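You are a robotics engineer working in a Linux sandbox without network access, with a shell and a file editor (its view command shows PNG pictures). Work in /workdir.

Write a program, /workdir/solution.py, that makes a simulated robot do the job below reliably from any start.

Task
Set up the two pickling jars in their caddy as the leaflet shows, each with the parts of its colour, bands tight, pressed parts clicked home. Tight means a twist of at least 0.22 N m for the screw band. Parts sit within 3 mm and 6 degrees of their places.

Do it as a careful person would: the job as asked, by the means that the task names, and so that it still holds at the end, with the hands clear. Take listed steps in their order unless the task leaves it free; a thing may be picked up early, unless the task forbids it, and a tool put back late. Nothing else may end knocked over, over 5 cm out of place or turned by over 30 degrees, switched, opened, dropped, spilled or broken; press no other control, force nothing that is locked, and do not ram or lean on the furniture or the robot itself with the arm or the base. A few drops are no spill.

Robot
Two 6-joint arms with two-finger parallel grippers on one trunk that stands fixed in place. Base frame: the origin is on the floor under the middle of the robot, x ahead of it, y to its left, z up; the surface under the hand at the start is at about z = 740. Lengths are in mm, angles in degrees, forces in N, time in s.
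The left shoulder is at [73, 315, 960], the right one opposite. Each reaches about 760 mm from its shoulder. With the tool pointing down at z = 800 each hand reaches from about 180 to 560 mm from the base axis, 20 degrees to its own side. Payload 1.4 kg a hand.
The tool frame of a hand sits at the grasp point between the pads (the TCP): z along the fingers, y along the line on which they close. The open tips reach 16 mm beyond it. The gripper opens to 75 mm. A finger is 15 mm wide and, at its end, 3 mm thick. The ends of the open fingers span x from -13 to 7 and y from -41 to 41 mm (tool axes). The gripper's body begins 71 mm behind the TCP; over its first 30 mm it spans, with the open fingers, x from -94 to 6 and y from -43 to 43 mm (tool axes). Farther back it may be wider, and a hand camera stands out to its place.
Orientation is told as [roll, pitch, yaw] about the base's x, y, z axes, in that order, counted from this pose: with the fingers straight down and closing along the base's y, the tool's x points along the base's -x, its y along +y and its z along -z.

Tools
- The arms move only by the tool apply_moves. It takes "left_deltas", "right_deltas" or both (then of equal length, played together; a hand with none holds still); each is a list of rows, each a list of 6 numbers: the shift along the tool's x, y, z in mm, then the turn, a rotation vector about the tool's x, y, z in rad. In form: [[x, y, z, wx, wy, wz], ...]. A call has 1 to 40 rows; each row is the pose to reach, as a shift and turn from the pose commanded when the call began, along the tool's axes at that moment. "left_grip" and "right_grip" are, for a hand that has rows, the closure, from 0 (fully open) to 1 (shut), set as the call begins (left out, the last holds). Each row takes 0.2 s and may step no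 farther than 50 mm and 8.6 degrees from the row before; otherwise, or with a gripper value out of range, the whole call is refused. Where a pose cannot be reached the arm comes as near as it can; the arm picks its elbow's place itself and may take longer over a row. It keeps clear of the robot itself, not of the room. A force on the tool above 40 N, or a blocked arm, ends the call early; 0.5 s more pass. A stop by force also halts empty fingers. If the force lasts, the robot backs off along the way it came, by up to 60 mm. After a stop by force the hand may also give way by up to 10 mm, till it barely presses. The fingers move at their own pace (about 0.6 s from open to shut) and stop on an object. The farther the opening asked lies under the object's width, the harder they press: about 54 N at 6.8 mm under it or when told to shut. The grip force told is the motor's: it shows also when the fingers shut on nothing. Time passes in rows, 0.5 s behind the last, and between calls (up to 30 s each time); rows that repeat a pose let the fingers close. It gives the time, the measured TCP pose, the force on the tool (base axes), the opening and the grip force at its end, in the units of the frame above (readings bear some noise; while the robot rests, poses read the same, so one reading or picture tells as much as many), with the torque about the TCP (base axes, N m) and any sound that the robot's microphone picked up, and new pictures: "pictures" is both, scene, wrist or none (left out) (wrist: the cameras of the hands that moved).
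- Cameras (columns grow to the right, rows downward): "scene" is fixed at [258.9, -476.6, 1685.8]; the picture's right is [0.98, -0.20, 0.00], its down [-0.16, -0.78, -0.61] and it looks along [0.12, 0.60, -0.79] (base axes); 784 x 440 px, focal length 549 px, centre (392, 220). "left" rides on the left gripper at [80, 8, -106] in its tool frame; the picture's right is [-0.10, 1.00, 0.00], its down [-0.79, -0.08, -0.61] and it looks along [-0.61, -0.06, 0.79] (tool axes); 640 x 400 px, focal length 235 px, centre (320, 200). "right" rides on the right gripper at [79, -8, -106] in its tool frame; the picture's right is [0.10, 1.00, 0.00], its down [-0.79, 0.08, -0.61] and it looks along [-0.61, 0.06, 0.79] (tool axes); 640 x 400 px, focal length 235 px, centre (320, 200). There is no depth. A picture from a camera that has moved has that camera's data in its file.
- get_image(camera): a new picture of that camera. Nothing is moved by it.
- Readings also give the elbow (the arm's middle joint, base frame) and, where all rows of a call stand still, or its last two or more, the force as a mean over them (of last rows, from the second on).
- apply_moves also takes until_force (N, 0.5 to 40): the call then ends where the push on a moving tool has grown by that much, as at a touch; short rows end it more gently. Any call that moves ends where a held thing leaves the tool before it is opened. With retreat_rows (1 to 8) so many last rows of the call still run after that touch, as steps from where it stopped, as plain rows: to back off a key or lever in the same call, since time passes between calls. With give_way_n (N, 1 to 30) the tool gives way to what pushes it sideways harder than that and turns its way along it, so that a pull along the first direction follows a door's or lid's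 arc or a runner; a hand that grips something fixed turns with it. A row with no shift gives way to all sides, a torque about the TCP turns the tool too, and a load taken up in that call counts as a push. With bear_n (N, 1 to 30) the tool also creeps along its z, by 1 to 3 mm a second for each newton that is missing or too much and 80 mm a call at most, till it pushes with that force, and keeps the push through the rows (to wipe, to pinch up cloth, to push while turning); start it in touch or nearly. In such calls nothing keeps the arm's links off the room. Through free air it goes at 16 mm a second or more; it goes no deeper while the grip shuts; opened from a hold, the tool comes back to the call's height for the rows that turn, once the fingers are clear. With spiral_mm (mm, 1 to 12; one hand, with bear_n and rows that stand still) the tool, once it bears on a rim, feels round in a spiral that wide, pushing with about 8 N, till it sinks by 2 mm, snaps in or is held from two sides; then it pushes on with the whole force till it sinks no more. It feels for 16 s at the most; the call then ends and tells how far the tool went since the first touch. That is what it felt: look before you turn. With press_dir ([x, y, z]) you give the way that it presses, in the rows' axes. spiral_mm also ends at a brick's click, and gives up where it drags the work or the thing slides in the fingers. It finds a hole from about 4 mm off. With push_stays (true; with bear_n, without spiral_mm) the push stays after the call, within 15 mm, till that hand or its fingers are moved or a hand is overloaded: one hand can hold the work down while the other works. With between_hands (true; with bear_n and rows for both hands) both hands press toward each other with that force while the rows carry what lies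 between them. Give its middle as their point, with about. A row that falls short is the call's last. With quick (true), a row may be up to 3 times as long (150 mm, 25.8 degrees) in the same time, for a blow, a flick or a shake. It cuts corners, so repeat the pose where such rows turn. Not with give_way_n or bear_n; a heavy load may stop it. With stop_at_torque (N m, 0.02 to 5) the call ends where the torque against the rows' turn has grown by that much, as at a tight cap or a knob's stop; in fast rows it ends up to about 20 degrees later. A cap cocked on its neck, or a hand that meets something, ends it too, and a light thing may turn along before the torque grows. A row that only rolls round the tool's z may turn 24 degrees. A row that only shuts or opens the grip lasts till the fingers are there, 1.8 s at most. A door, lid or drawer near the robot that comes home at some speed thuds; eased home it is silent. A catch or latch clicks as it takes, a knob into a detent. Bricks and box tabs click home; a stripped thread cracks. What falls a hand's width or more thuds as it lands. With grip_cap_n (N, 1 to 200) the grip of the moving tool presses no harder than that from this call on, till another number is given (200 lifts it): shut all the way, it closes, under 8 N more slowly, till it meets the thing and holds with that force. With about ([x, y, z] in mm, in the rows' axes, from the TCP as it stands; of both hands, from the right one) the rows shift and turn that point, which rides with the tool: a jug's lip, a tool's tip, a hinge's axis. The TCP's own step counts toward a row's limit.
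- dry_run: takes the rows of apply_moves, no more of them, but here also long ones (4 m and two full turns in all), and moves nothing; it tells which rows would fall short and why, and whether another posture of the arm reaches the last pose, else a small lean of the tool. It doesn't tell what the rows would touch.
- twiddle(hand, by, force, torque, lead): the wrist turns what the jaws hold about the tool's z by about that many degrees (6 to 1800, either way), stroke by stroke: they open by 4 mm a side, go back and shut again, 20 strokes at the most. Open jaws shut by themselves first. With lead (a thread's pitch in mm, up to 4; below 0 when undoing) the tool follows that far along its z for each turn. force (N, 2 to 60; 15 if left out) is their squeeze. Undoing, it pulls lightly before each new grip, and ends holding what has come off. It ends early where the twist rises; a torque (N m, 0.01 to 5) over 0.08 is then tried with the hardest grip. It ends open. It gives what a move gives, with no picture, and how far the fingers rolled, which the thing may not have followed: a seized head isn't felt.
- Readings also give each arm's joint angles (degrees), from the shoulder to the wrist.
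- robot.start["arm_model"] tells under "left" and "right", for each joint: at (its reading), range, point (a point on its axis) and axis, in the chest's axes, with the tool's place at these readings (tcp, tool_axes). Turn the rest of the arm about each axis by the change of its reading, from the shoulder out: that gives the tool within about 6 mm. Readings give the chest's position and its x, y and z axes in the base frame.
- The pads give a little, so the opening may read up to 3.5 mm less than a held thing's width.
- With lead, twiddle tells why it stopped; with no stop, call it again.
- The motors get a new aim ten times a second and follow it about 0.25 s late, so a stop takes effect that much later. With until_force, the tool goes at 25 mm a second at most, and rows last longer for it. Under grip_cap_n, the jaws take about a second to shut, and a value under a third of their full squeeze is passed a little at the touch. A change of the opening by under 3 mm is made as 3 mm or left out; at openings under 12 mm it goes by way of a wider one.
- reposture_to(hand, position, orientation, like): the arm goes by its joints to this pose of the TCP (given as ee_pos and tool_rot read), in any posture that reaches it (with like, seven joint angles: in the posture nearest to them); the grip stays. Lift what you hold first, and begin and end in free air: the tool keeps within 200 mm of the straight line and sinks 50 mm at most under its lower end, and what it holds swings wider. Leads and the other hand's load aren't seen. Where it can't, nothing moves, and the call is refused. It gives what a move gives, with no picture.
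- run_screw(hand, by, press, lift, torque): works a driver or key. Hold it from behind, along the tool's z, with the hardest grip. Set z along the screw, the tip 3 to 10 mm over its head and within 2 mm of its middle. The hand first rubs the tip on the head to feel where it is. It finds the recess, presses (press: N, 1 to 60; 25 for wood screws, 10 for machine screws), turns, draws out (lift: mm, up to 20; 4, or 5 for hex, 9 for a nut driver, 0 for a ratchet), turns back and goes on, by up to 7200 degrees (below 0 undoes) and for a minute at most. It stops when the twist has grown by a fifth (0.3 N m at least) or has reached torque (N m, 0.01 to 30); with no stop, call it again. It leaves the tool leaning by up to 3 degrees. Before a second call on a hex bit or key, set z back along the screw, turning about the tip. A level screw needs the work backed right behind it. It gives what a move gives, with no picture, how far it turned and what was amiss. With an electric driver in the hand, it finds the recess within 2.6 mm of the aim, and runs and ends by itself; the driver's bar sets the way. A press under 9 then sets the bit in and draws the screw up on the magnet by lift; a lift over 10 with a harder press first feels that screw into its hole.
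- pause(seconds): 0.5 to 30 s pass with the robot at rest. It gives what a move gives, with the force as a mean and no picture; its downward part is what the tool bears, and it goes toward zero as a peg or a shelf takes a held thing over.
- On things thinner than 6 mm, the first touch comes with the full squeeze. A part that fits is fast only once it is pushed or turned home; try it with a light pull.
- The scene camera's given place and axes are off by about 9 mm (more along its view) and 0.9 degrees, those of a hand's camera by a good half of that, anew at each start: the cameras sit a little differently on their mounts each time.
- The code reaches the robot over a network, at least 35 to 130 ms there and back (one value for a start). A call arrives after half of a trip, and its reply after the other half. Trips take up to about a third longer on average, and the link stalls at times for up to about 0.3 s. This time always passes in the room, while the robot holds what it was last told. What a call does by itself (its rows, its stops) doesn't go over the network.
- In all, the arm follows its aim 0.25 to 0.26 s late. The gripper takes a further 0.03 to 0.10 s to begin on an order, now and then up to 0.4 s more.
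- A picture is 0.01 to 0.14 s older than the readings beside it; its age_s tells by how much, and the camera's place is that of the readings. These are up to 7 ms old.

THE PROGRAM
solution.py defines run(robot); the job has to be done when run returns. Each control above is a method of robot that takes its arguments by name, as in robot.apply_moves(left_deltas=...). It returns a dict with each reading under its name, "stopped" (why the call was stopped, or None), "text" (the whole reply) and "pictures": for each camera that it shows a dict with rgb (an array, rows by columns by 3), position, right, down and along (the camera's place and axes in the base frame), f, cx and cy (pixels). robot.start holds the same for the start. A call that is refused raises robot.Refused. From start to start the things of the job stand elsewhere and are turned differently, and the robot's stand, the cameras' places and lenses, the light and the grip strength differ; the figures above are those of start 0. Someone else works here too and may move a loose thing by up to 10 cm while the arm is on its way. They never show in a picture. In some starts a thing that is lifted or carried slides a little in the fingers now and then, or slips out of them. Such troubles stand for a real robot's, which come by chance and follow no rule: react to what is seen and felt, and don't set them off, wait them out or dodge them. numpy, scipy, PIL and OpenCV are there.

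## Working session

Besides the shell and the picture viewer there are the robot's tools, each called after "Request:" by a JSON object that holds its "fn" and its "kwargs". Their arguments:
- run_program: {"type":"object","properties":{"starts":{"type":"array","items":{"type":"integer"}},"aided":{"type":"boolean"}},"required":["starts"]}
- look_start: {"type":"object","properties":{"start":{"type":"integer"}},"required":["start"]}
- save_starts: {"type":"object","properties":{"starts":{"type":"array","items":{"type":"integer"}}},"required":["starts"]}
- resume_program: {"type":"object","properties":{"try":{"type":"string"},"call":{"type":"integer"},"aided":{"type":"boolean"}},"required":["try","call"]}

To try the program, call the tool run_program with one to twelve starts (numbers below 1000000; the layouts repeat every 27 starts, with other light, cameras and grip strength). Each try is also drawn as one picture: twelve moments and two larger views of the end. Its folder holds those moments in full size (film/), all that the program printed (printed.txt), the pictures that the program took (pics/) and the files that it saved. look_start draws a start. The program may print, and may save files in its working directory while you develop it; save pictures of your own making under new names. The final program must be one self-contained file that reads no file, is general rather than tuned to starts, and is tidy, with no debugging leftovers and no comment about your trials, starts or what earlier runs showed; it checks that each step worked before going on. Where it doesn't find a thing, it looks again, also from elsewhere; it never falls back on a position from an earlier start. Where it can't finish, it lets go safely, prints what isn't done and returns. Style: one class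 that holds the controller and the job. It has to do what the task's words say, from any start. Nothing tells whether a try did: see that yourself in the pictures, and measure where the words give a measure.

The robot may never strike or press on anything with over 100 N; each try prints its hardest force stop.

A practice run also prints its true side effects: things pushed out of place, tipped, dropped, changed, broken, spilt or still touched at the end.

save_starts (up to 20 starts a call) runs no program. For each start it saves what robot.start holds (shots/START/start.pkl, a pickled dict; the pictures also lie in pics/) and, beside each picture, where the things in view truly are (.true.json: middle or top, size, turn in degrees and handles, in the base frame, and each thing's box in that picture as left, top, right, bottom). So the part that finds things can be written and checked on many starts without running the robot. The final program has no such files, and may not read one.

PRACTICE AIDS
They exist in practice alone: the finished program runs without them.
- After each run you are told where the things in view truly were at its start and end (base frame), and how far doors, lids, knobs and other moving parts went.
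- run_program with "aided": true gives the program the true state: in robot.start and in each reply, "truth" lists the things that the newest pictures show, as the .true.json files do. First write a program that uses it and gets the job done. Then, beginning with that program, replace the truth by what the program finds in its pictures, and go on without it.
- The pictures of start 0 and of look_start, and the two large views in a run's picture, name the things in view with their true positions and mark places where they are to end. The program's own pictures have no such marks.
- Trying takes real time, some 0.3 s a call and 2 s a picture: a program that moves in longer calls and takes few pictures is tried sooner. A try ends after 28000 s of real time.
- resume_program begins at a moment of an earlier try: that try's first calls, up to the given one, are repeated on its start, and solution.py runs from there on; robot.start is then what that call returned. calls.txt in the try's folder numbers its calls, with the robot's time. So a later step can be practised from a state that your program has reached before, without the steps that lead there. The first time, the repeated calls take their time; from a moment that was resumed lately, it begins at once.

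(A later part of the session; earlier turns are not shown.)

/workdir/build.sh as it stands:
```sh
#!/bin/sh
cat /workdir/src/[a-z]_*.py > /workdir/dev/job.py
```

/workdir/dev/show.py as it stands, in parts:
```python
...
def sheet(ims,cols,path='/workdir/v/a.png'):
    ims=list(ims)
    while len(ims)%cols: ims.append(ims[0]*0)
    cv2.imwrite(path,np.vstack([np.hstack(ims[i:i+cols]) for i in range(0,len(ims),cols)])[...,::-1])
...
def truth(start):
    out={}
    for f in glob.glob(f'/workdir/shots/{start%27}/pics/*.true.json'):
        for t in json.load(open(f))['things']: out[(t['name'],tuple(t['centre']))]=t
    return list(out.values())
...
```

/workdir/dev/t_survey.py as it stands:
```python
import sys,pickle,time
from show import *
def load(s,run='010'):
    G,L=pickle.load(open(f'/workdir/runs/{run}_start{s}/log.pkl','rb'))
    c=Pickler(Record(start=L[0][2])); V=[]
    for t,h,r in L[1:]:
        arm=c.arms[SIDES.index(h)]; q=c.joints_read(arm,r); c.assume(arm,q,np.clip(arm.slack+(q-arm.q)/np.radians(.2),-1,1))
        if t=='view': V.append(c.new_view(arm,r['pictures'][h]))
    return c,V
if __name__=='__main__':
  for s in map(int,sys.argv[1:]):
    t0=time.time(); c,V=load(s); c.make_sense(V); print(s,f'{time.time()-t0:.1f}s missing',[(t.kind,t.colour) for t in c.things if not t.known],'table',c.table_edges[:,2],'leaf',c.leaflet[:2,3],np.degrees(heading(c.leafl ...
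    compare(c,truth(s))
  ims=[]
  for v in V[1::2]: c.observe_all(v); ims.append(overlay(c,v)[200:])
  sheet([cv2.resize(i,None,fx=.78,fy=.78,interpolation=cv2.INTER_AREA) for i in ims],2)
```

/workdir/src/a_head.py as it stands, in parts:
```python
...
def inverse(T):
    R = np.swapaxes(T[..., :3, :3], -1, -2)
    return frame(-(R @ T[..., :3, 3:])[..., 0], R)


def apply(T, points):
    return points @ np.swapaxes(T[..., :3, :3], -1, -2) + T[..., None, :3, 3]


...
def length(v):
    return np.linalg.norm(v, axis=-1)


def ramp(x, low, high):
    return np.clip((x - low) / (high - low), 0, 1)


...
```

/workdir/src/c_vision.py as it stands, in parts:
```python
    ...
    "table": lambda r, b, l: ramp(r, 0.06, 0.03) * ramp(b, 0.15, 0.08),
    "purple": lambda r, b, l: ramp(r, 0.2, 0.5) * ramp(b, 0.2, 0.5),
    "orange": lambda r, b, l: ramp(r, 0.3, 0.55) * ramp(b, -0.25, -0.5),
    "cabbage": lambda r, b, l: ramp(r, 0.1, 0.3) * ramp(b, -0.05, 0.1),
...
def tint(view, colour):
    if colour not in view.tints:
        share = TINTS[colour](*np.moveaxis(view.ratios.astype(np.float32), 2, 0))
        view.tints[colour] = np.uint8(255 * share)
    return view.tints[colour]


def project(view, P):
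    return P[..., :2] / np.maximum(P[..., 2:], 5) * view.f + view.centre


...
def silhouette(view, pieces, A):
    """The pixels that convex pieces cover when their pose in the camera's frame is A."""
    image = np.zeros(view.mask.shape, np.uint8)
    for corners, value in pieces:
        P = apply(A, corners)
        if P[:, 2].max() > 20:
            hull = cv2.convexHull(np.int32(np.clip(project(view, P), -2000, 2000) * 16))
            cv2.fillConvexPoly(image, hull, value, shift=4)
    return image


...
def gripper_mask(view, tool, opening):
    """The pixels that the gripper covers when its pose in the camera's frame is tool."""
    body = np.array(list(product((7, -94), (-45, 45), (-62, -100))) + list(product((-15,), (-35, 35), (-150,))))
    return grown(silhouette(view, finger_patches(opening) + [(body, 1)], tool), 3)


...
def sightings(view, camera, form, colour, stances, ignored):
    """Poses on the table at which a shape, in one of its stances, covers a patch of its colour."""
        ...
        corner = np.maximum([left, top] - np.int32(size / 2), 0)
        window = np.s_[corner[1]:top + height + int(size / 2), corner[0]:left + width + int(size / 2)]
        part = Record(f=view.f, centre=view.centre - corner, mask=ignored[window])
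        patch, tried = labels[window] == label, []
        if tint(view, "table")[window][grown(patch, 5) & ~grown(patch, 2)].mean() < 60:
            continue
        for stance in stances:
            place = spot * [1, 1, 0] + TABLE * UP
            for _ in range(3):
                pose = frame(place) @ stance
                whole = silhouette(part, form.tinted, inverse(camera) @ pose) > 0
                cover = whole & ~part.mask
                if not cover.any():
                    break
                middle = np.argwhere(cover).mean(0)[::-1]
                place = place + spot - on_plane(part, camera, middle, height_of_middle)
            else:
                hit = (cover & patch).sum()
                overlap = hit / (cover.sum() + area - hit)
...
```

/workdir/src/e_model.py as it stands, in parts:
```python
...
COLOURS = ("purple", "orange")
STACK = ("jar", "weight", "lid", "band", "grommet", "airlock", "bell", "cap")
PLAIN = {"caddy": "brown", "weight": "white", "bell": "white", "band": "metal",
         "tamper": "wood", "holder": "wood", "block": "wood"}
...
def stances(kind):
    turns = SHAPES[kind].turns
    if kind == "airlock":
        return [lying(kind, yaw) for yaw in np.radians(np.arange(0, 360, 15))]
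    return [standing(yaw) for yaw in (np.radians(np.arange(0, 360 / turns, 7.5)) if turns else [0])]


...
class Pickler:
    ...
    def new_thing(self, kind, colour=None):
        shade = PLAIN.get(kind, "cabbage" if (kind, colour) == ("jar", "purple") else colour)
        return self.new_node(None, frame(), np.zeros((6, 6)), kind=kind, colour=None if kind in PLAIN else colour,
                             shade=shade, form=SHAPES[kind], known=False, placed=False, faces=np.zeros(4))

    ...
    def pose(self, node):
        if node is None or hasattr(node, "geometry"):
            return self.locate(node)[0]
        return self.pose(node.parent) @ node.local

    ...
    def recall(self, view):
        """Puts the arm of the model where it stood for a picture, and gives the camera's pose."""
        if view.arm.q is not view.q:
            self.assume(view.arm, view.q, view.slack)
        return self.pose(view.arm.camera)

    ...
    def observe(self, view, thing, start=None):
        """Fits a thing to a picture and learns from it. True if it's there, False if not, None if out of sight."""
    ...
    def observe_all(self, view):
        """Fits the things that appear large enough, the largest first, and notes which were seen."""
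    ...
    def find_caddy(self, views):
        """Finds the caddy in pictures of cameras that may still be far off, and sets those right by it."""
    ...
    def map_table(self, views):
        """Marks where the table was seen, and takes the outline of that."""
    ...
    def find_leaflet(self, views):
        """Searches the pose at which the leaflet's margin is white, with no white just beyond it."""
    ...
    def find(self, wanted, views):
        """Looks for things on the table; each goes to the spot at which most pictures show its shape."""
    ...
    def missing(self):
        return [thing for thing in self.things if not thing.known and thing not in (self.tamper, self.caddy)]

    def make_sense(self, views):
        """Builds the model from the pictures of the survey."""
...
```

View /workdir/v/a.png

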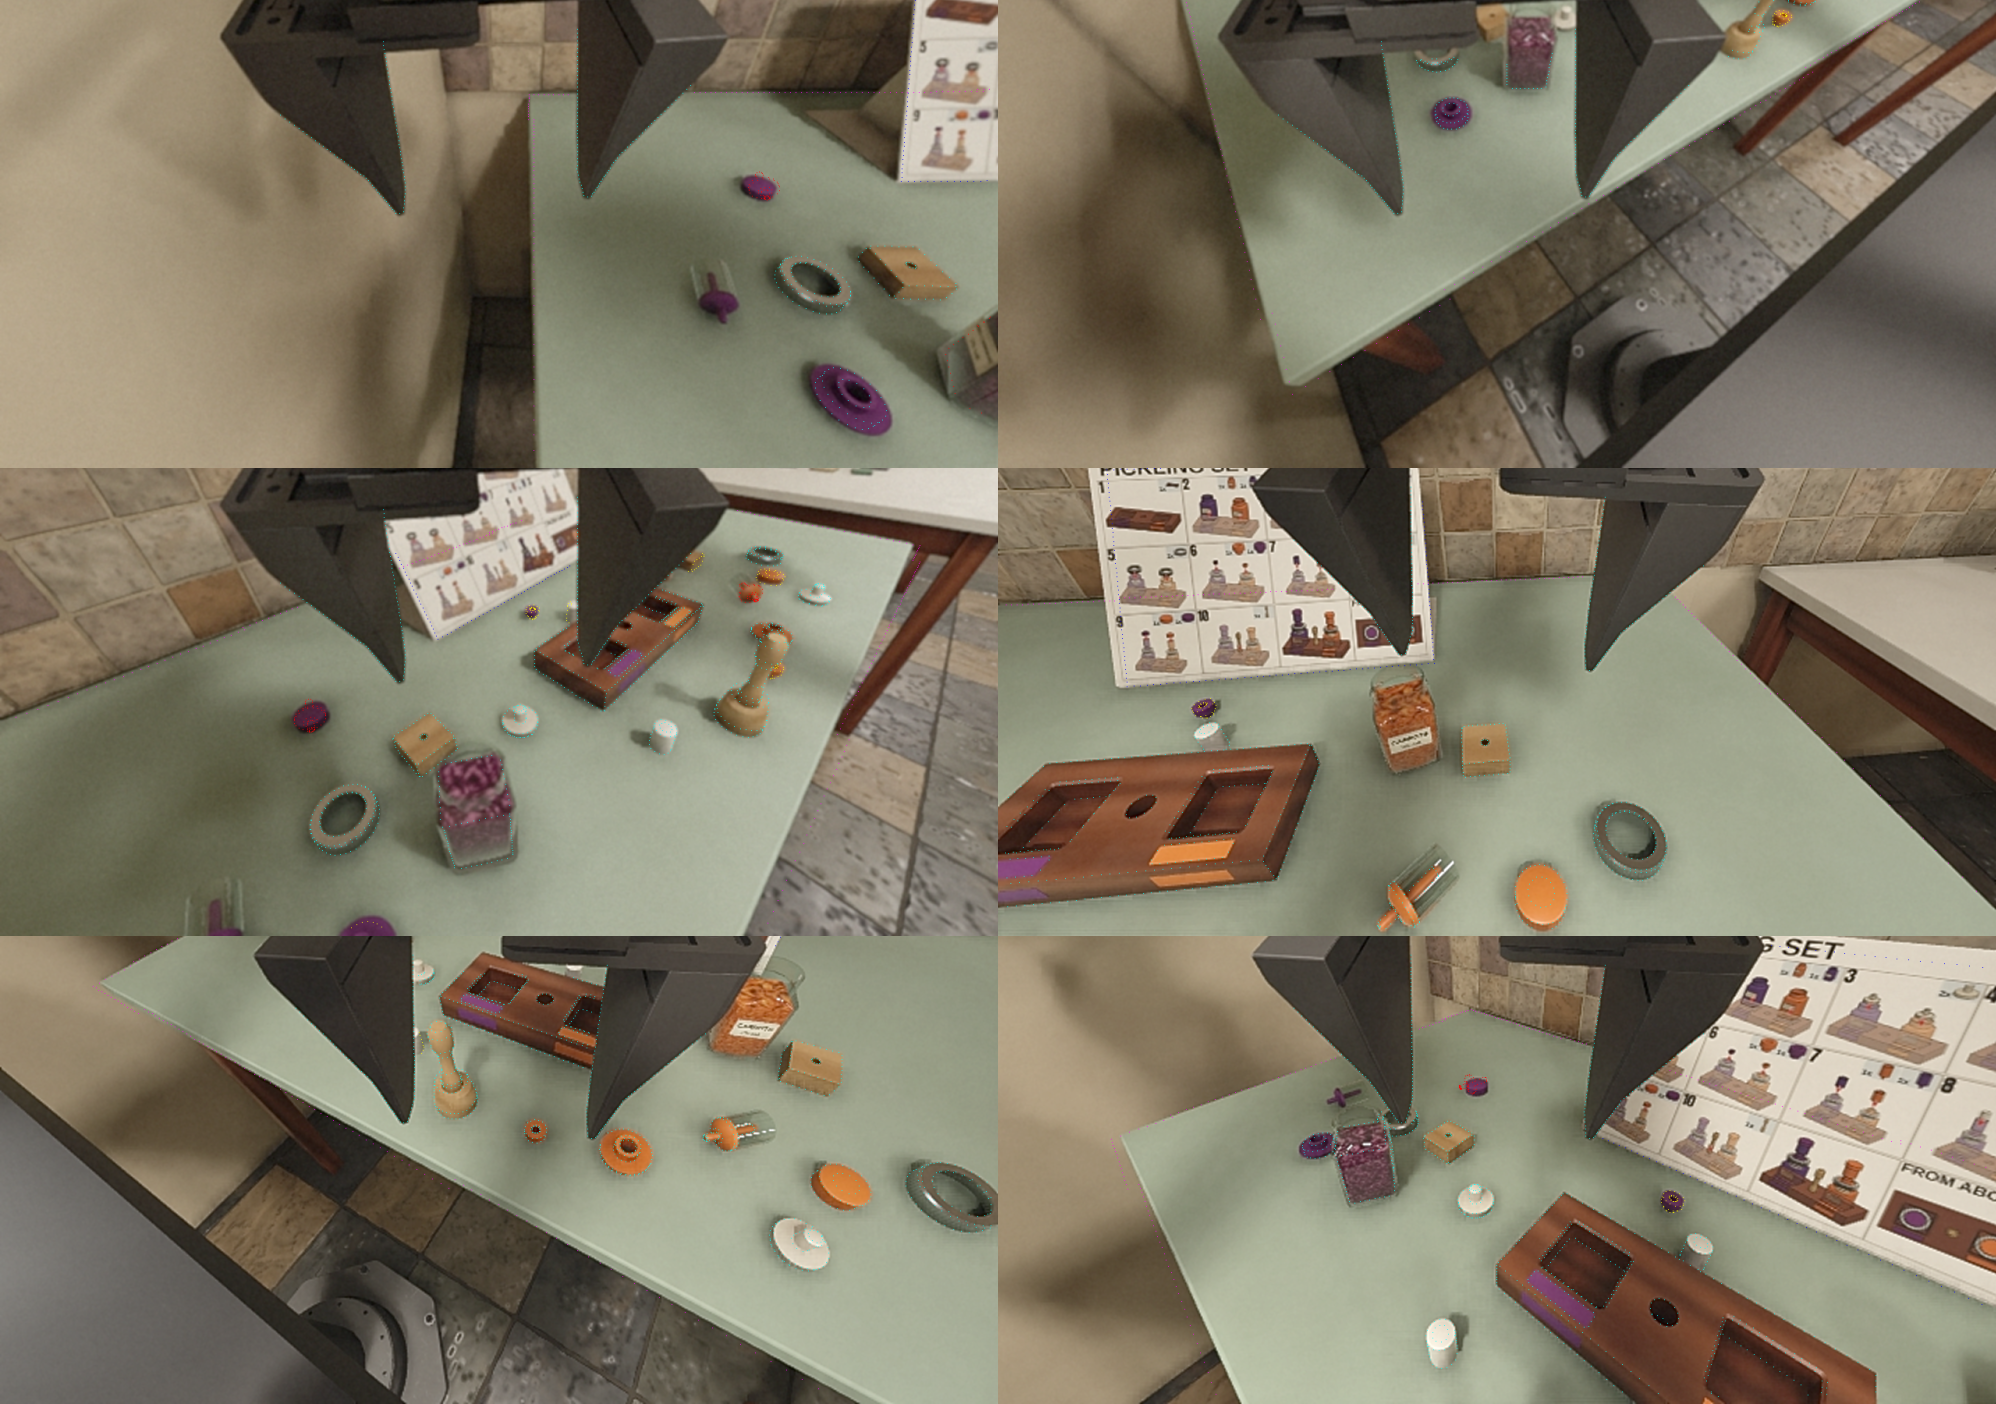

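View /workdir/start0/pics/000_scene.png

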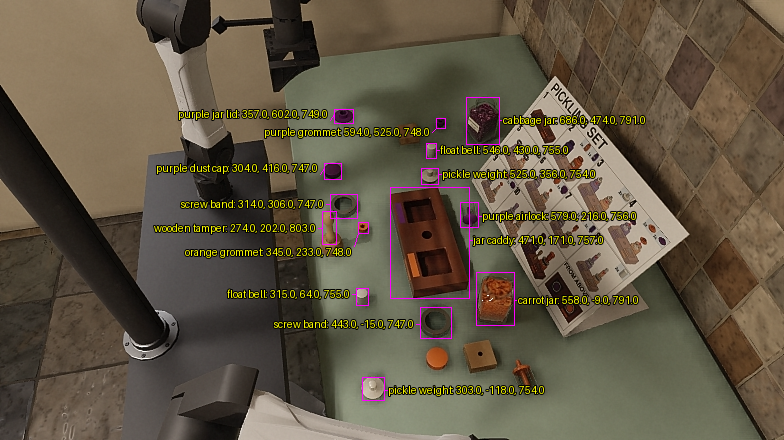

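```bash
cd /workdir; cat dev/k2.py dev/close.py dev/geo.json; ls runs runs/006_start0 runs/006_start0/pics | head -120; python -c "
import json
d=json.load(open('shots/0/pics/000_scene.true.json'))
for t in d['things']: print(t)
print({k:v for k,v in d.items() if k!='things'})"
```

```text
import numpy as np
from types import SimpleNamespace as Record
from scipy.spatial.transform import Rotation
JOINTS = [0, 1, 3, 4, 5, 6]
DOWN = np.diag([-1.0, 1.0, -1.0])
def turn(vector):
    return Rotation.from_rotvec(vector).as_matrix()
def frame(p=(0, 0, 0), R=np.eye(3)):
    p, R = np.asarray(p, float), np.asarray(R, float)
    T = np.zeros(np.broadcast_shapes(p.shape[:-1], R.shape[:-2]) + (4, 4))
    T[..., :3, :3], T[..., :3, 3], T[..., 3, 3] = R, p, 1
    return T
def spin(axis, angle):
    c, s = np.cos(angle), np.sin(angle)
    i, j = (axis + 1) % 3, (axis + 2) % 3
    R = np.zeros(np.shape(angle) + (3, 3))
    R[..., axis, axis], R[..., i, i], R[..., j, j], R[..., i, j], R[..., j, i] = 1, c, c, -s, s
    return R
def attitude(yaw, pitch):
    return spin(2, yaw) @ spin(1, pitch) @ DOWN
AXES = [2, 1, 1, 1, 0, 2]
REST = np.radians([0, 0, 90, 90, 90, 0])
def arm_geometry(model, chest):
    points = np.array(model['point'])[JOINTS] + chest
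    axes = np.array(model['axis'])[JOINTS]
    tcp = np.array(model['tcp']) + chest
    back = REST - np.radians(model['at'])[JOINTS]
    for i in range(6):
        R = turn(axes[i] * back[i])
        points[i + 1:] = (points[i + 1:] - points[i]) @ R.T + points[i]
        axes[i + 1:] = axes[i + 1:] @ R.T
        tcp = R @ (tcp - points[i]) + points[i]
    points, tcp = points.round(), tcp.round(1)
    points[4] = points[5] = points[5, 0], points[5, 1], points[4, 2]
    sign = np.sign(axes[range(6), AXES])
    limits = np.sort(sign[:, None] * (np.radians(model['range'])[JOINTS] - REST[:, None]), axis=1)
    return Record(points=points, tcp=tcp, sign=sign, limits=limits)
def links(g, q):
    T, out = np.eye(4), []
    for i, axis in enumerate(AXES):
        T = T @ frame(g.points[i] - (g.points[i - 1] if i else 0), spin(axis, q[..., i]))
        out.append(T)
    return np.stack(out + [T @ frame(g.tcp - g.points[5], DOWN)], axis=-3)
def joints_for(g, T):
    R = T[..., :3, :3] @ DOWN
    w = T[..., :3, 3] - R @ (g.tcp - g.points[5]) - g.points[0]
    q0 = np.arctan2(w[..., 1], w[..., 0])
    M = spin(2, -q0) @ R
    lean = np.arctan2(M[..., 0, 2], M[..., 2, 2])
    plane = (g.points[1:5] - g.points[:4]) @ [1, 0, 1j]
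    reach = np.hypot(w[..., 0], w[..., 1]) + 1j * w[..., 2] - plane[0] - plane[3] * np.exp(-1j * lean)
    a, b = abs(plane[1]), abs(plane[2])
    bend = np.arccos(np.clip((abs(reach) ** 2 - a * a - b * b) / (2 * a * b), -1, 1))
    q2 = bend + np.angle(plane[2] / plane[1])
    q1 = np.angle((plane[1] + plane[2] * np.exp(-1j * q2)) / reach)
    q3 = np.angle(np.exp(1j * (lean - q1 - q2)))
    return np.stack([q0, q1, q2, q3, -np.arcsin(np.clip(M[..., 1, 2], -1, 1)), np.arctan2(M[..., 1, 0], M[..., 1, 1])], axis=-1)
def readq(g, rep, h):
    return g.sign * (np.radians(rep[h + '_joint angles'])[JOINTS] - REST)
if __name__ == '__main__':
    import pickle
    np.set_printoptions(precision=2,suppress=True,linewidth=200)
    for s in (0,7):
        d=pickle.load(open(f'/workdir/shots/{s}/start.pkl','rb'))
        for h in ('left','right'):
            g=arm_geometry(d['arm_model'][h],np.round(d['chest position'])); q=readq(g,d,h); T=links(g,q)[-1]
            print(g.tcp,T[:3,3],d[h+'_ee_pos'],np.degrees(joints_for(g,T)-q),np.degrees(g.limits).tolist())
    q=np.random.uniform(g.limits[:,0]*.6,g.limits[:,1]*.6,(1000,6)); print(np.percentile(abs(joints_for(g,links(g,q)[:,-1])-q).max(1),[50,70,90]))
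    print(d['text'])
from ba import *
import ba as B
T,O,intr=pickle.load(open('ba.pkl','rb')); A=load(0)[1]
exec(open('arm1.py').read().split('for run in')[0].split('A=load(0)[1]')[1])
PAR={'left':dict(o=[0.33,-0.3,0.05,1.05,1.25,2.41],m=[-2.76,-1.39,0.31],r=[0.05,-0.54,0],T=[5.11,0.87,-2.31],c=[0,0.04,0.03,0.16,0.1,0],B=[0,-0.33,0],t=[0,0,0,0.19,0.16,0]),
'right':dict(o=[-0.23,0.64,0.61,4.87,-1.05,-0.53],m=[2.52,4.26,2.71],r=[-0.24,-0.22,-0.21],T=[20.58,-3.38,-4.03],c=[0,0.04,-0.21,0.71,-0.42,0],B=[-0.25,-0.95,0],t=[0,0,0,0.51,0.23,0])}
def truetool(h,q):
    x={k:np.array(v) for k,v in PAR[h].items()}; arm=A[h]; tau=grav(arm,q)
    p1,R1=arm.fk(q+x['o']+x['c']*tau+x['t']*np.tanh(tau/.1)); Rb=rv(np.radians(x['B']))
    return Rb@(p1-arm.pt[0])+arm.pt[0]+x['T'],Rb@R1,x
def truecam(h,q,v):
    p1,R1,x=truetool(h,q); p0,Ra=A[h].fk(q)
    v.p=p1+R1@Ra.T@(v.p-p0)+R1@x['m']; v.R=R1@rv(np.radians(x['r']))@Ra.T@v.R; v.tool=(p1,R1)
def qof(r,h): return np.array(r[h+'_joint angles'])[[0,1,3,4,5,6]]
if __name__=='__main__':
    setshape(T); L=pickle.load(open('/workdir/runs/006_start0/log.pkl','rb')); V=[]
    for i,(tag,r) in enumerate(L):
        if tag.startswith('['):
            h=list(r['pictures'])[0]; v=view(r['pictures'][h]); truecam(h,qof(r,h),v); v.mask=handmask(h); v.cam='start0'+h; v.close=True; v.i=i
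            refine(v,T,(3,3,2)); V.append(v)
    ims=[]
    for v in V:
        es=[edges_of(v,T,t,5) for t in T]; im=draw(v,[e for e in es if len(e.idx)],4)[::-1,::-1]
        ims.append(im)
    sel={16:(260,240),22:(230,235),25:(260,230),28:(245,245),40:(255,225),34:(240,225)}
    W=[im[4*sel[v.i][1]:,4*sel[v.i][0]:][:560,:680] for v,im in zip(V,ims) if v.i in sel]
    cv2.imwrite('/workdir/v/a.png',np.vstack([np.hstack(W[:3]),np.hstack(W[3:])])[...,::-1])
    pickle.dump(V,open('closeV.pkl','wb'))
{"lid_pr": 21.0380950348022, "lid_z0": 5.435446087660617, "lid_z1": 7.317808197532522, "lid_br": 11.909476990122554, "lid_hr": 8.436783572754182, "lid_cr": 7.907940157472621, "w_r0": 18.789537997081755, "w_z0": 1.9593971575610305, "w_z1": 8.719434553685137, "w_kr": 6.780448656166639, "w_z2": 25.561402068499728, "c_r": 19.460640987597856, "c_z": 12.437755559130888, "g_r0": 5.381454562861538, "g_r1": 6.9637954495294805, "g_z": 8.791178232690568, "g_hr": 4.694454013227797, "b_z": 28.811440540069732, "s_r": 29.036020498638905, "s_z": 12.693368553295551, "s_r1": 28.07068483656129, "s_hr": 20.27241450362011, "a_sr": 3.4435694099159972, "a_z0": 13.016559040564369, "a_r0": 7.319729999436819, "a_z1": 18.311579972815323, "a_z2": 21.927894222432222, "a_tr": 4.072902471958867, "a_z3": 49.3295292360827, "t_z0": 31.870139089318318, "t_z1": 45.82810450083622, "t_r1": 6.895984274868837, "t_z2": 69.7244642265725, "t_z3": 80.65206998011793, "t_r2": 10.955870030494635, "t_z4": 97.93051202131704, "t_r3": 7.096902355415222, "h_r0": 23.96126861058693, "h_z0": 10.94587341951633, "h_r1": 17.602582683268363, "h_z1": 39.57338653291433, "h_hr": 11.502384610240648, "k_a": 24.073117354137473, "k_b": 24.04726281552592, "k_z": 21.509603032901587, "k_hr": 3.9227967169212983, "d_hr": 10.387683564820426, "d_hy":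 -0.1345878746609347, "d_z0": 10.06544993062691, "d_ch": 2.059261625992873, "d_a": 29.913336447722262, "d_x": 68.11796981488692, "d_y": -0.1761042299483809, "d_ta": 28.386677550706608, "d_tb": 6.870526783852843, "d_ty": -43.74507905691911, "j_cr": 4.103251054150846, "j_z0": 5.770425869556142, "j_z1": 75.93897245744301, "j_a": 25.461732435123945}runs:
003_start0
004_start0
005_start0
005_start27
006_start0
007_start0
007_start54
008_start0
009_start0
009_start1
010_start0
010_start28
010_start29
010_start30
010_start31
010_start32

runs/006_start0:
calls.txt
film
film.png
log.pkl
pics
printed.txt
solution.py

runs/006_start0/pics:
000_left.json
000_left.png
000_right.json
000_right.png
000_scene.json
000_scene.png
004_right.json
004_right.png
007_right.json
007_right.png
009_right.json
009_right.png
012_right.json
012_right.png
015_right.json
015_right.png
017_right.json
017_right.png
023_right.json
023_right.png
027_right.json
027_right.png
031_right.json
031_right.png
035_right.json
035_right.png
039_right.json
039_right.png
043_right.json
043_right.png
047_right.json
047_right.png
051_right.json
051_right.png
055_right.json
055_right.png
059_right.json
059_right.png
064_left.json
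064_left.png
068_left.json
068_left.png
072_left.json
072_left.png
076_left.json
076_left.png
{'name': 'jar caddy', 'centre': [471.0, 171.0, 757.0], 'size': [250.0, 110.0, 34.0], 'yaw': -91.0, 'tilt': 0, 'foot_top_z': [740.0, 774.0], 'box': [390, 187, 469, 298]}
{'name': 'cabbage jar', 'centre': [686.0, 474.0, 791.0], 'size': [58.0, 58.0, 102.0], 'yaw': -69.0, 'tilt': 0, 'foot_top_z': [740.0, 842.0], 'box': [466, 97, 499, 144]}
{'name': 'pickle weight', 'centre': [525.0, 356.0, 754.0], 'size': [40.0, 40.0, 28.0], 'yaw': -32.0, 'tilt': 0, 'foot_top_z': [740.0, 767.0], 'box': [421, 168, 438, 184]}
{'name': 'purple jar lid', 'centre': [357.0, 602.0, 749.0], 'size': [50.0, 50.0, 18.0], 'yaw': 151.0, 'tilt': 0, 'foot_top_z': [740.0, 758.0], 'box': [334, 109, 353, 123]}
{'name': 'float bell', 'centre': [546.0, 430.0, 755.0], 'size': [22.0, 22.0, 30.0], 'yaw': -39.0, 'tilt': 0, 'foot_top_z': [740.0, 770.0], 'box': [426, 143, 436, 158]}
{'name': 'carrot jar', 'centre': [558.0, -9.0, 791.0], 'size': [58.0, 58.0, 102.0], 'yaw': 159.0, 'tilt': 0, 'foot_top_z': [740.0, 842.0], 'box': [476, 272, 514, 325]}
{'name': 'pickle weight', 'centre': [303.0, -118.0, 754.0], 'size': [40.0, 40.0, 28.0], 'yaw': 119.0, 'tilt': 0, 'foot_top_z': [740.0, 767.0], 'box': [362, 377, 384, 400]}
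{'name': 'orange jar lid', 'centre': [443.0, -283.0, 749.0], 'size': [50.0, 50.0, 18.0], 'yaw': -164.0, 'tilt': 0, 'foot_top_z': [740.0, 758.0]}
{'name': 'float bell', 'centre': [315.0, 64.0, 755.0], 'size': [22.0, 22.0, 30.0], 'yaw': -138.0, 'tilt': 0, 'foot_top_z': [740.0, 770.0], 'box': [356, 288, 368, 305]}
{'name': 'wooden tamper', 'centre': [274.0, 202.0, 803.0], 'size': [22.0, 22.0, 104.0], 'yaw': -104.0, 'tilt': 0, 'foot_top_z': [751.0, 855.0], 'box': [322, 211, 336, 244]}
{'name': 'screw band', 'centre': [314.0, 306.0, 747.0], 'size': [58.0, 58.0, 15.0], 'yaw': -11.0, 'tilt': 0, 'foot_top_z': [740.0, 755.0], 'box': [330, 194, 357, 218]}
{'name': 'purple grommet', 'centre': [594.0, 525.0, 748.0], 'size': [22.0, 22.0, 17.0], 'yaw': 140.0, 'tilt': 0, 'foot_top_z': [740.0, 757.0], 'box': [436, 118, 445, 128]}
{'name': 'purple airlock', 'centre': [579.0, 216.0, 756.0], 'size': [33.0, 33.0, 60.0], 'yaw': -100.0, 'tilt': 90, 'foot_top_z': [740.0, 773.0], 'box': [460, 202, 478, 227]}
{'name': 'purple dust cap', 'centre': [304.0, 416.0, 747.0], 'size': [39.0, 39.0, 14.0], 'yaw': -21.0, 'tilt': 0, 'foot_top_z': [740.0, 754.0], 'box': [324, 163, 341, 179]}
{'name': 'screw band', 'centre': [443.0, -15.0, 747.0], 'size': [58.0, 58.0, 15.0], 'yaw': 176.0, 'tilt': 0, 'foot_top_z': [740.0, 755.0], 'box': [420, 307, 451, 338]}
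{'name': 'orange grommet', 'centre': [345.0, 233.0, 748.0], 'size': [22.0, 22.0, 17.0], 'yaw': 28.0, 'tilt': 0, 'foot_top_z': [740.0, 757.0], 'box': [358, 222, 368, 233]}
{'time_s': 0.0}
```

```bash
cd /workdir/dev; cat > t_dbg.py <<'E'
from t_survey import *
s=int(sys.argv[1]); c,V=load(s)
orig=c.observe; import inspect
def obs(view,thing,start=None):
    r=orig(view,thing,start)
    if start is not None:
        f=thing.fitted; print(thing.kind,getattr(thing,'colour',''),V.index(view),apply(c.pose(thing),thing.form.middle[None])[0].round(),r,f and (f.count,round(f.coloured,2),round(f.support,2)))
    return r
c.observe=obs
c.make_sense(V)
for t in truth(s): print(t['name'],t['centre'],end='; ')
E
python t_dbg.py 30
```

```text
caddy None 8 [ 556. -198.  757.] True (393, np.float32(0.99), np.float32(0.86))
caddy None 11 [ 555. -192.  757.] True (290, np.float32(0.93), np.float32(0.83))
caddy None 7 [ 556. -191.  757.] True (290, np.float32(0.91), np.float32(0.9))
caddy None 5 [ 557. -193.  757.] True (193, np.float32(0.81), np.float32(0.74))
caddy None 9 [ 559. -193.  757.] True (187, np.float32(0.97), np.float32(0.77))
caddy None 10 [ 558. -194.  757.] True (199, np.float32(0.94), np.float32(0.76))
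weight None 11 [558.  12. 754.] True (64, np.float32(1.0), np.float32(0.76))
block None 1 [596. 110. 751.] True (46, np.float32(0.97), np.float32(0.97))
cap purple 3 [474. 242. 747.] True (40, np.float32(1.0), np.float32(0.47))
bell None 10 [434. -72. 755.] True (35, np.float32(1.0), np.float32(0.67))
cap orange 8 [ 477. -531.  747.] True (43, np.float32(0.87), np.float32(0.74))
holder None 8 [ 391. -167.  760.] True (62, np.float32(0.89), np.float32(0.48))
block None 7 [ 614. -494.  751.] True (51, np.float32(0.99), np.float32(1.0))
lid orange 10 [ 418. -352.  749.] True (73, np.float32(1.0), np.float32(0.82))
weight None 9 [ 404. -504.  754.] True (67, np.float32(0.98), np.float32(0.77))
jar purple 8 [492. 126. 791.] True (54, np.float32(0.88), np.float32(0.79))
airlock purple 2 [729. 191. 757.] True (65, np.float32(0.78), np.float32(0.4))
bell None 7 [ 647. -193.  755.] True (29, np.float32(0.98), np.float32(0.51))
band None 7 [ 514. -614.  748.] True (107, np.float32(0.97), np.float32(0.83))
airlock orange 10 [ 482. -435.  756.] True (66, np.float32(0.96), np.float32(0.75))
grommet purple 2 [556. 313. 748.] False (42, np.float32(1.0), np.float32(0.15))
grommet orange 6 [ 392. -265.  748.] True (43, np.float32(1.0), np.float32(0.91))
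grommet purple 0 [547. 310. 748.] False (45, np.float32(0.99), np.float32(0.25))
grommet purple 1 [553. 307. 748.] False (44, np.float32(0.94), np.float32(0.2))
band None 1 [581. 206. 748.] True (76, np.float32(1.0), np.float32(0.74))
jar orange 4 [ 623. -406.  791.] False (24, np.float32(0.35), np.float32(0.75))
grommet purple 11 [ 699. -155.  748.] True (46, np.float32(1.0), np.float32(0.85))
jar orange 10 [ 632. -415.  791.] False (38, np.float32(0.33), np.float32(0.55))
lid purple 5 [541.  98. 749.] None None
jar orange 4 [ 629. -406.  791.] False (24, np.float32(0.41), np.float32(0.78))
jar orange 10 [ 633. -413.  791.] False (38, np.float32(0.34), np.float32(0.56))
jar orange 4 [ 629. -406.  791.] False (24, np.float32(0.43), np.float32(0.78))
jar orange 10 [ 633. -413.  791.] False (38, np.float32(0.34), np.float32(0.62))
jar caddy [555.0, -200.0, 757.0]; cabbage jar [496.0, 116.0, 791.0]; pickle weight [557.0, 5.0, 754.0]; purple jar lid [488.0, 230.0, 749.0]; float bell [432.0, -79.0, 755.0]; carrot jar [620.0, -420.0, 791.0]; pickle weight [398.0, -507.0, 754.0]; orange jar lid [413.0, -356.0, 749.0]; float bell [643.0, -203.0, 755.0]; wooden tamper [389.0, -171.0, 803.0]; screw band [591.0, 196.0, 747.0]; purple grommet [696.0, -164.0, 748.0]; purple airlock [571.0, 300.0, 756.0]; purple dust cap [738.0, 175.0, 747.0]; screw band [504.0, -618.0, 747.0]; orange grommet [389.0, -270.0, 748.0]; 
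```

```bash
cd /workdir/dev; cat > t_dbg2.py <<'E'
from t_survey import *
s=int(sys.argv[1]); c,V=load(s)
for view in V: c.observe(view, view.arm.fingers)
for view in V: view.mask = gripper_mask(view, inverse(view.arm.camera.local), view.opening)
c.find_caddy(V); c.map_table(V); c.find_leaflet(V)
def rep():
  for i,v in enumerate(V[:6]):
    cam=c.recall(v)
    for k in ('lid','cap','grommet','airlock'):
        for s in sightings(v,cam,SHAPES[k],'purple',stances(k),v.mask):
            print(i,k,apply(s.pose,SHAPES[k].middle[None])[0,:2].round(),f'{s.overlap:.2f} {s.shown:.2f} {s.area}',end=' | ')
    print()
rep()
for _ in range(2):
    c.find([t for t in c.missing() if t.kind in PLAIN or t.kind=='jar'],V)
    for v in V: c.observe_all(v)
print(np.degrees(c.arms[0].errors[0]),c.arms[0].base.local[:3,3]); rep()
sheet([np.dstack([tint(v,'purple'),tint(v,'table')//2,tint(v,'orange')])[::-1,::-1][100:] for v in V],3)
E
python t_dbg2.py 30
```

```text
0 lid [470. 241.] 0.82 1.00 830 | 0 lid [711. 193.] 0.58 1.00 293 | 0 cap [469. 241.] 0.86 1.00 830 | 0 cap [710. 193.] 0.66 1.00 293 | 0 grommet [547. 310.] 0.78 1.00 248 | 0 grommet [703. 196.] 0.64 1.00 293 | 0 airlock [457. 254.] 0.62 1.00 830 | 0 airlock [550. 311.] 0.65 1.00 248 | 0 airlock [702. 196.] 0.78 1.00 293 | 
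1 lid [477. 238.] 0.88 1.00 1459 | 1 lid [727. 188.] 0.59 1.00 230 | 1 cap [476. 238.] 0.85 1.00 1459 | 1 cap [727. 188.] 0.67 1.00 230 | 1 grommet [553. 307.] 0.76 1.00 272 | 1 grommet [720. 192.] 0.62 1.00 230 | 1 airlock [470. 252.] 0.54 1.00 1459 | 1 airlock [557. 307.] 0.58 1.00 272 | 1 airlock [720. 191.] 0.80 1.00 230 | 
2 lid [479. 239.] 0.86 1.00 793 | 2 lid [734. 188.] 0.56 1.00 153 | 2 cap [479. 240.] 0.83 1.00 793 | 2 cap [734. 189.] 0.68 1.00 153 | 2 grommet [556. 313.] 0.79 1.00 202 | 2 grommet [727. 191.] 0.65 1.00 153 | 2 airlock [561. 313.] 0.62 1.00 202 | 2 airlock [728. 191.] 0.83 1.00 153 | 
3 lid [476. 242.] 0.80 1.00 387 | 3 cap [476. 242.] 0.88 1.00 387 | 3 airlock [474. 242.] 0.61 1.00 387 | 

5 lid [541.  98.] 0.72 1.00 709 | 5 lid [742. 191.] 0.63 1.00 294 | 5 cap [541.  98.] 0.65 1.00 709 | 5 cap [741. 192.] 0.77 1.00 294 | 5 grommet [734. 192.] 0.51 1.00 294 | 5 airlock [478. 237.] 0.68 0.56 316 | 5 airlock [736. 190.] 0.83 1.00 294 | 
[ 0.99  1.59 -0.41  1.98  0.23 -2.51] [ 54.91 301.71 925.59]
0 lid [480. 241.] 0.88 1.00 830 | 0 lid [734. 191.] 0.63 1.00 293 | 0 cap [479. 241.] 0.86 1.00 830 | 0 cap [565. 311.] 0.50 1.00 248 | 0 cap [734. 190.] 0.73 1.00 293 | 0 grommet [559. 313.] 0.75 1.00 248 | 0 grommet [727. 194.] 0.60 1.00 293 | 0 airlock [467. 254.] 0.62 1.00 830 | 0 airlock [562. 315.] 0.67 1.00 248 | 0 airlock [726. 194.] 0.82 1.00 293 | 
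1 lid [479. 240.] 0.90 1.00 1459 | 1 lid [735. 189.] 0.60 1.00 230 | 1 cap [478. 240.] 0.84 1.00 1459 | 1 cap [735. 189.] 0.71 1.00 230 | 1 grommet [554. 311.] 0.76 1.00 272 | 1 grommet [728. 193.] 0.58 1.00 230 | 1 airlock [471. 255.] 0.54 1.00 1459 | 1 airlock [545. 315.] 0.59 1.00 272 | 1 airlock [728. 192.] 0.81 1.00 230 | 
2 lid [480. 240.] 0.88 1.00 793 | 2 lid [737. 190.] 0.58 1.00 153 | 2 cap [479. 240.] 0.83 1.00 793 | 2 cap [736. 190.] 0.69 1.00 153 | 2 grommet [556. 315.] 0.80 1.00 202 | 2 grommet [729. 193.] 0.65 1.00 153 | 2 airlock [561. 315.] 0.61 1.00 202 | 2 airlock [731. 192.] 0.83 1.00 153 | 
3 lid [481. 240.] 0.81 1.00 387 | 3 cap [480. 241.] 0.89 1.00 387 | 3 airlock [478. 240.] 0.61 1.00 387 | 

5 lid [539.  98.] 0.72 1.00 709 | 5 lid [737. 191.] 0.62 1.00 294 | 5 cap [539.  98.] 0.65 1.00 709 | 5 cap [736. 192.] 0.74 1.00 294 | 5 grommet [729. 192.] 0.54 1.00 294 | 5 airlock [476. 236.] 0.70 0.56 316 | 5 airlock [731. 190.] 0.83 1.00 294 | 
```

View /workdir/v/a.png

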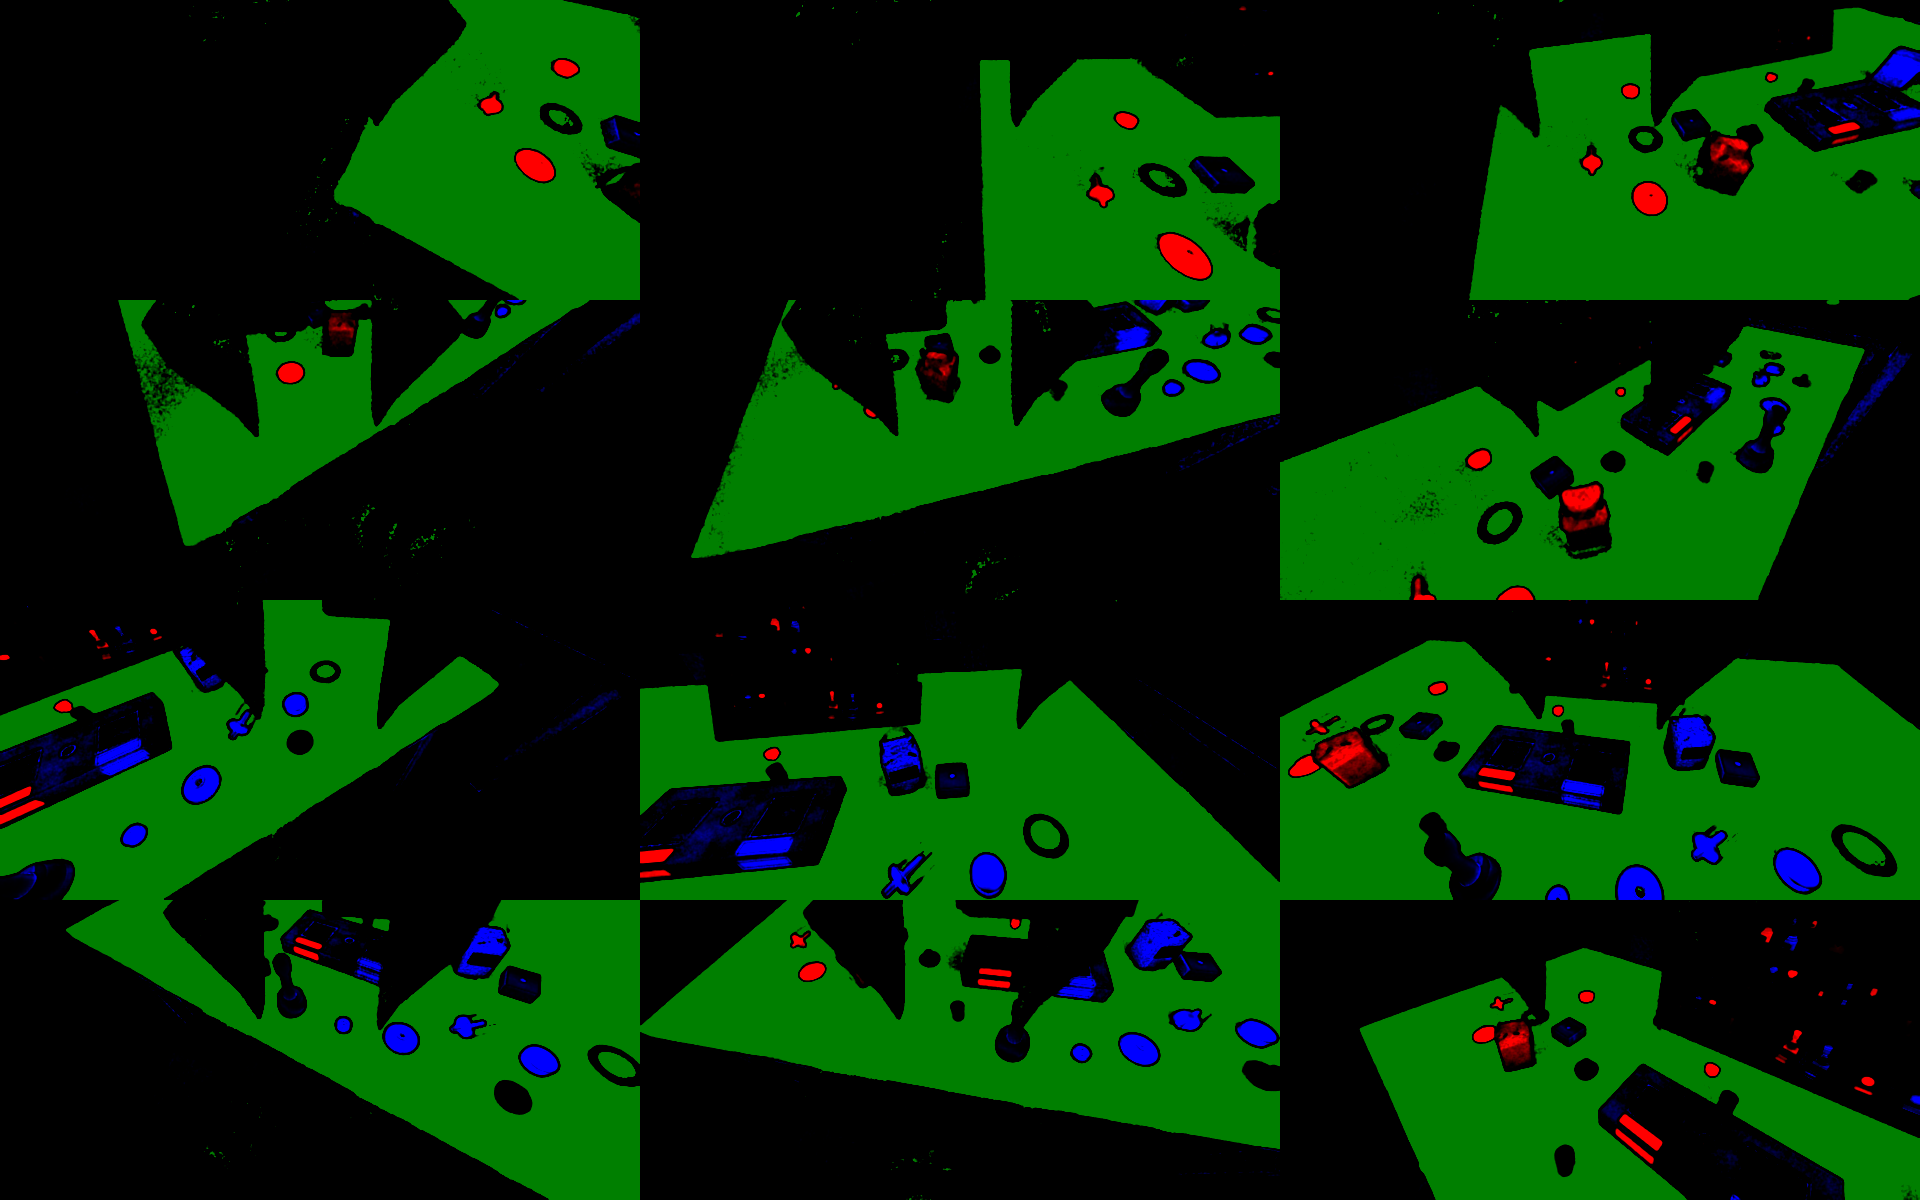

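```bash
cd /workdir; python - <<'E'
import re
p='src/c_vision.py'; s=open(p).read()
s=s.replace('''"purple": lambda r, b, l: ramp(r, 0.2, 0.5) * ramp(b, 0.2, 0.5),''','''"purple": lambda r, b, l: ramp(np.minimum(r, b), 0.1, 0.4),''')
s=s.replace('''"orange": lambda r, b, l: ramp(r, 0.3, 0.55) * ramp(b, -0.25, -0.5),''','''"orange": lambda r, b, l: ramp(np.minimum(r - 0.1, -b), 0.15, 0.45),
    "carrot": lambda r, b, l: ramp(r, 0.15, 0.35) * ramp(b, -0.05, -0.2),''')
s=s.replace('''            hull = cv2.convexHull(np.int32(np.clip(project(view, P), -2000, 2000) * 16))
''','''            uv = np.clip(project(view, P), -2000, 2000)
            outward = uv - uv.mean(0)
            hull = cv2.convexHull(np.int32(16 * uv - 8 * outward / (length(outward)[:, None] + 0.5)))
''')
open(p,'w').write(s)
p='src/e_model.py'; s=open(p).read()
s=s.replace('''shade = PLAIN.get(kind, "cabbage" if (kind, colour) == ("jar", "purple") else colour)''','''shade = PICKLES[colour] if kind == "jar" else PLAIN.get(kind, colour)''')
s=s.replace('''PLAIN = {''','''PICKLES = {"purple": "cabbage", "orange": "carrot"}
PLAIN = {''')
s=s.replace('''        for _ in range(3):
            wanted = self.missing()
''','''        for coloured in (False, False, True, True):
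            wanted = [thing for thing in self.missing() if coloured or thing.shade not in COLOURS]
''')
open(p,'w').write(s)
E
./build.sh; cd dev; python t_dbg2.py 30 | tail -7;  python t_survey.py 0 28 29 31 32 30
```

```text
[ 0.88  1.74 -0.4   1.83  0.27 -2.49] [ 54.31 303.14 925.29]
0 lid [479. 242.] 0.97 1.00 887 | 0 lid [734. 190.] 0.76 1.00 329 | 0 cap [478. 242.] 0.82 1.00 887 | 0 cap [565. 311.] 0.61 1.00 284 | 0 cap [734. 190.] 0.88 1.00 329 | 0 grommet [559. 313.] 0.60 1.00 284 | 0 airlock [474. 242.] 0.56 1.00 887 | 0 airlock [562. 314.] 0.82 1.00 284 | 0 airlock [726. 194.] 0.86 1.00 329 | 
1 lid [479. 241.] 0.98 1.00 1551 | 1 lid [735. 189.] 0.74 1.00 260 | 1 cap [478. 241.] 0.78 1.00 1551 | 1 cap [559. 309.] 0.51 1.00 327 | 1 cap [734. 189.] 0.85 1.00 260 | 1 grommet [554. 312.] 0.67 1.00 327 | 1 airlock [477. 242.] 0.51 1.00 1551 | 1 airlock [559. 312.] 0.72 1.00 327 | 1 airlock [727. 192.] 0.81 1.00 260 | 
2 lid [480. 241.] 0.99 1.00 858 | 2 lid [737. 190.] 0.74 1.00 177 | 2 cap [479. 241.] 0.73 1.00 858 | 2 cap [561. 314.] 0.53 1.00 236 | 2 cap [737. 190.] 0.86 1.00 177 | 2 grommet [556. 315.] 0.65 1.00 236 | 2 grommet [ 700. -154.] 0.64 1.00 56 | 2 airlock [560. 313.] 0.73 1.00 236 | 2 airlock [731. 191.] 0.83 1.00 177 | 
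3 lid [481. 241.] 0.96 1.00 420 | 3 cap [480. 241.] 0.82 1.00 420 | 3 airlock [479. 242.] 0.54 1.00 420 | 

5 lid [538.  99.] 0.74 1.00 824 | 5 lid [736. 191.] 0.72 1.00 319 | 5 cap [537.  99.] 0.61 1.00 824 | 5 cap [736. 191.] 0.87 1.00 319 | 5 grommet [ 701. -154.] 0.71 1.00 45 | 5 airlock [477. 236.] 0.71 0.60 347 | 5 airlock [731. 192.] 0.77 1.00 319 | 
0 9.3s missing [] table [-210.81  468.07  924.23  878.33] leaf [639.65 121.51] 8.0
  shift 5.4 rot 0.31 rms 1.92 max 4.9 purple airlock; jar.cad 0 cab.jar -2[12.4, -3.6, 0.0, 0.8] car.jar 1[2.6, -6.7, -6.8, 0.0] pur.air -22
28 10.7s missing [('airlock', 'purple')] table [ 620. -270.  730.  990.] leaf [ 698.58 -102.5 ] -6.0
MISSING purple airlock [676.0, 209.0, 756.0]
  shift 5.5 rot 0.38 rms 1.73 max 2.7 float bell; jar.cad -0 cab.jar 1[8.5, -2.5, 0.0, -2.4] car.jar 1[10.0, -12.4, 0.0, 0.0]
29 9.0s missing [] table [-220.  480.  930.  870.] leaf [679.3  181.69] 14.0
  shift 1.9 rot 0.12 rms 1.82 max 3.5 cabbage jar; jar.cad 0 cab.jar 164[0.0, 0.0, 0.0, -5.0] car.jar 1[4.9, 0.0, -5.0, -8.0] pur.air -0
31 9.3s missing [] table [ 679.73 -213.59  672.49  930.72] leaf [679.3   -8.63] 15.0
  shift 8.1 rot -0.92 rms 2.44 max 4.1 purple airlock; jar.cad 1 cab.jar 2[1.0, -3.6, -7.0, 0.6] car.jar -6[8.0, -3.0, 0.0, -4.9] pur.air -0
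32 8.9s missing [] table [ 630. -220.  720.  940.] leaf [648.44 -65.68] 2.0
  shift 11.2 rot -0.54 rms 1.82 max 3.0 float bell; jar.cad 0 cab.jar -4[2.0, 0.0, 0.6, -6.9] car.jar 90[0.0, -4.0, -1.4, 0.0] pur.air 0
30 9.3s missing [] table [ 481.43 -300.96  876.54 1032.86] leaf [ 768.6  -217.73] 2.0
  shift 8.5 rot -1.18 rms 2.87 max 5.3 purple airlock; jar.cad 0 cab.jar -92[0.0, 0.0, -6.2, -3.9] car.jar 1[10.9, 0.0, 0.0, -8.9] pur.air -1
```

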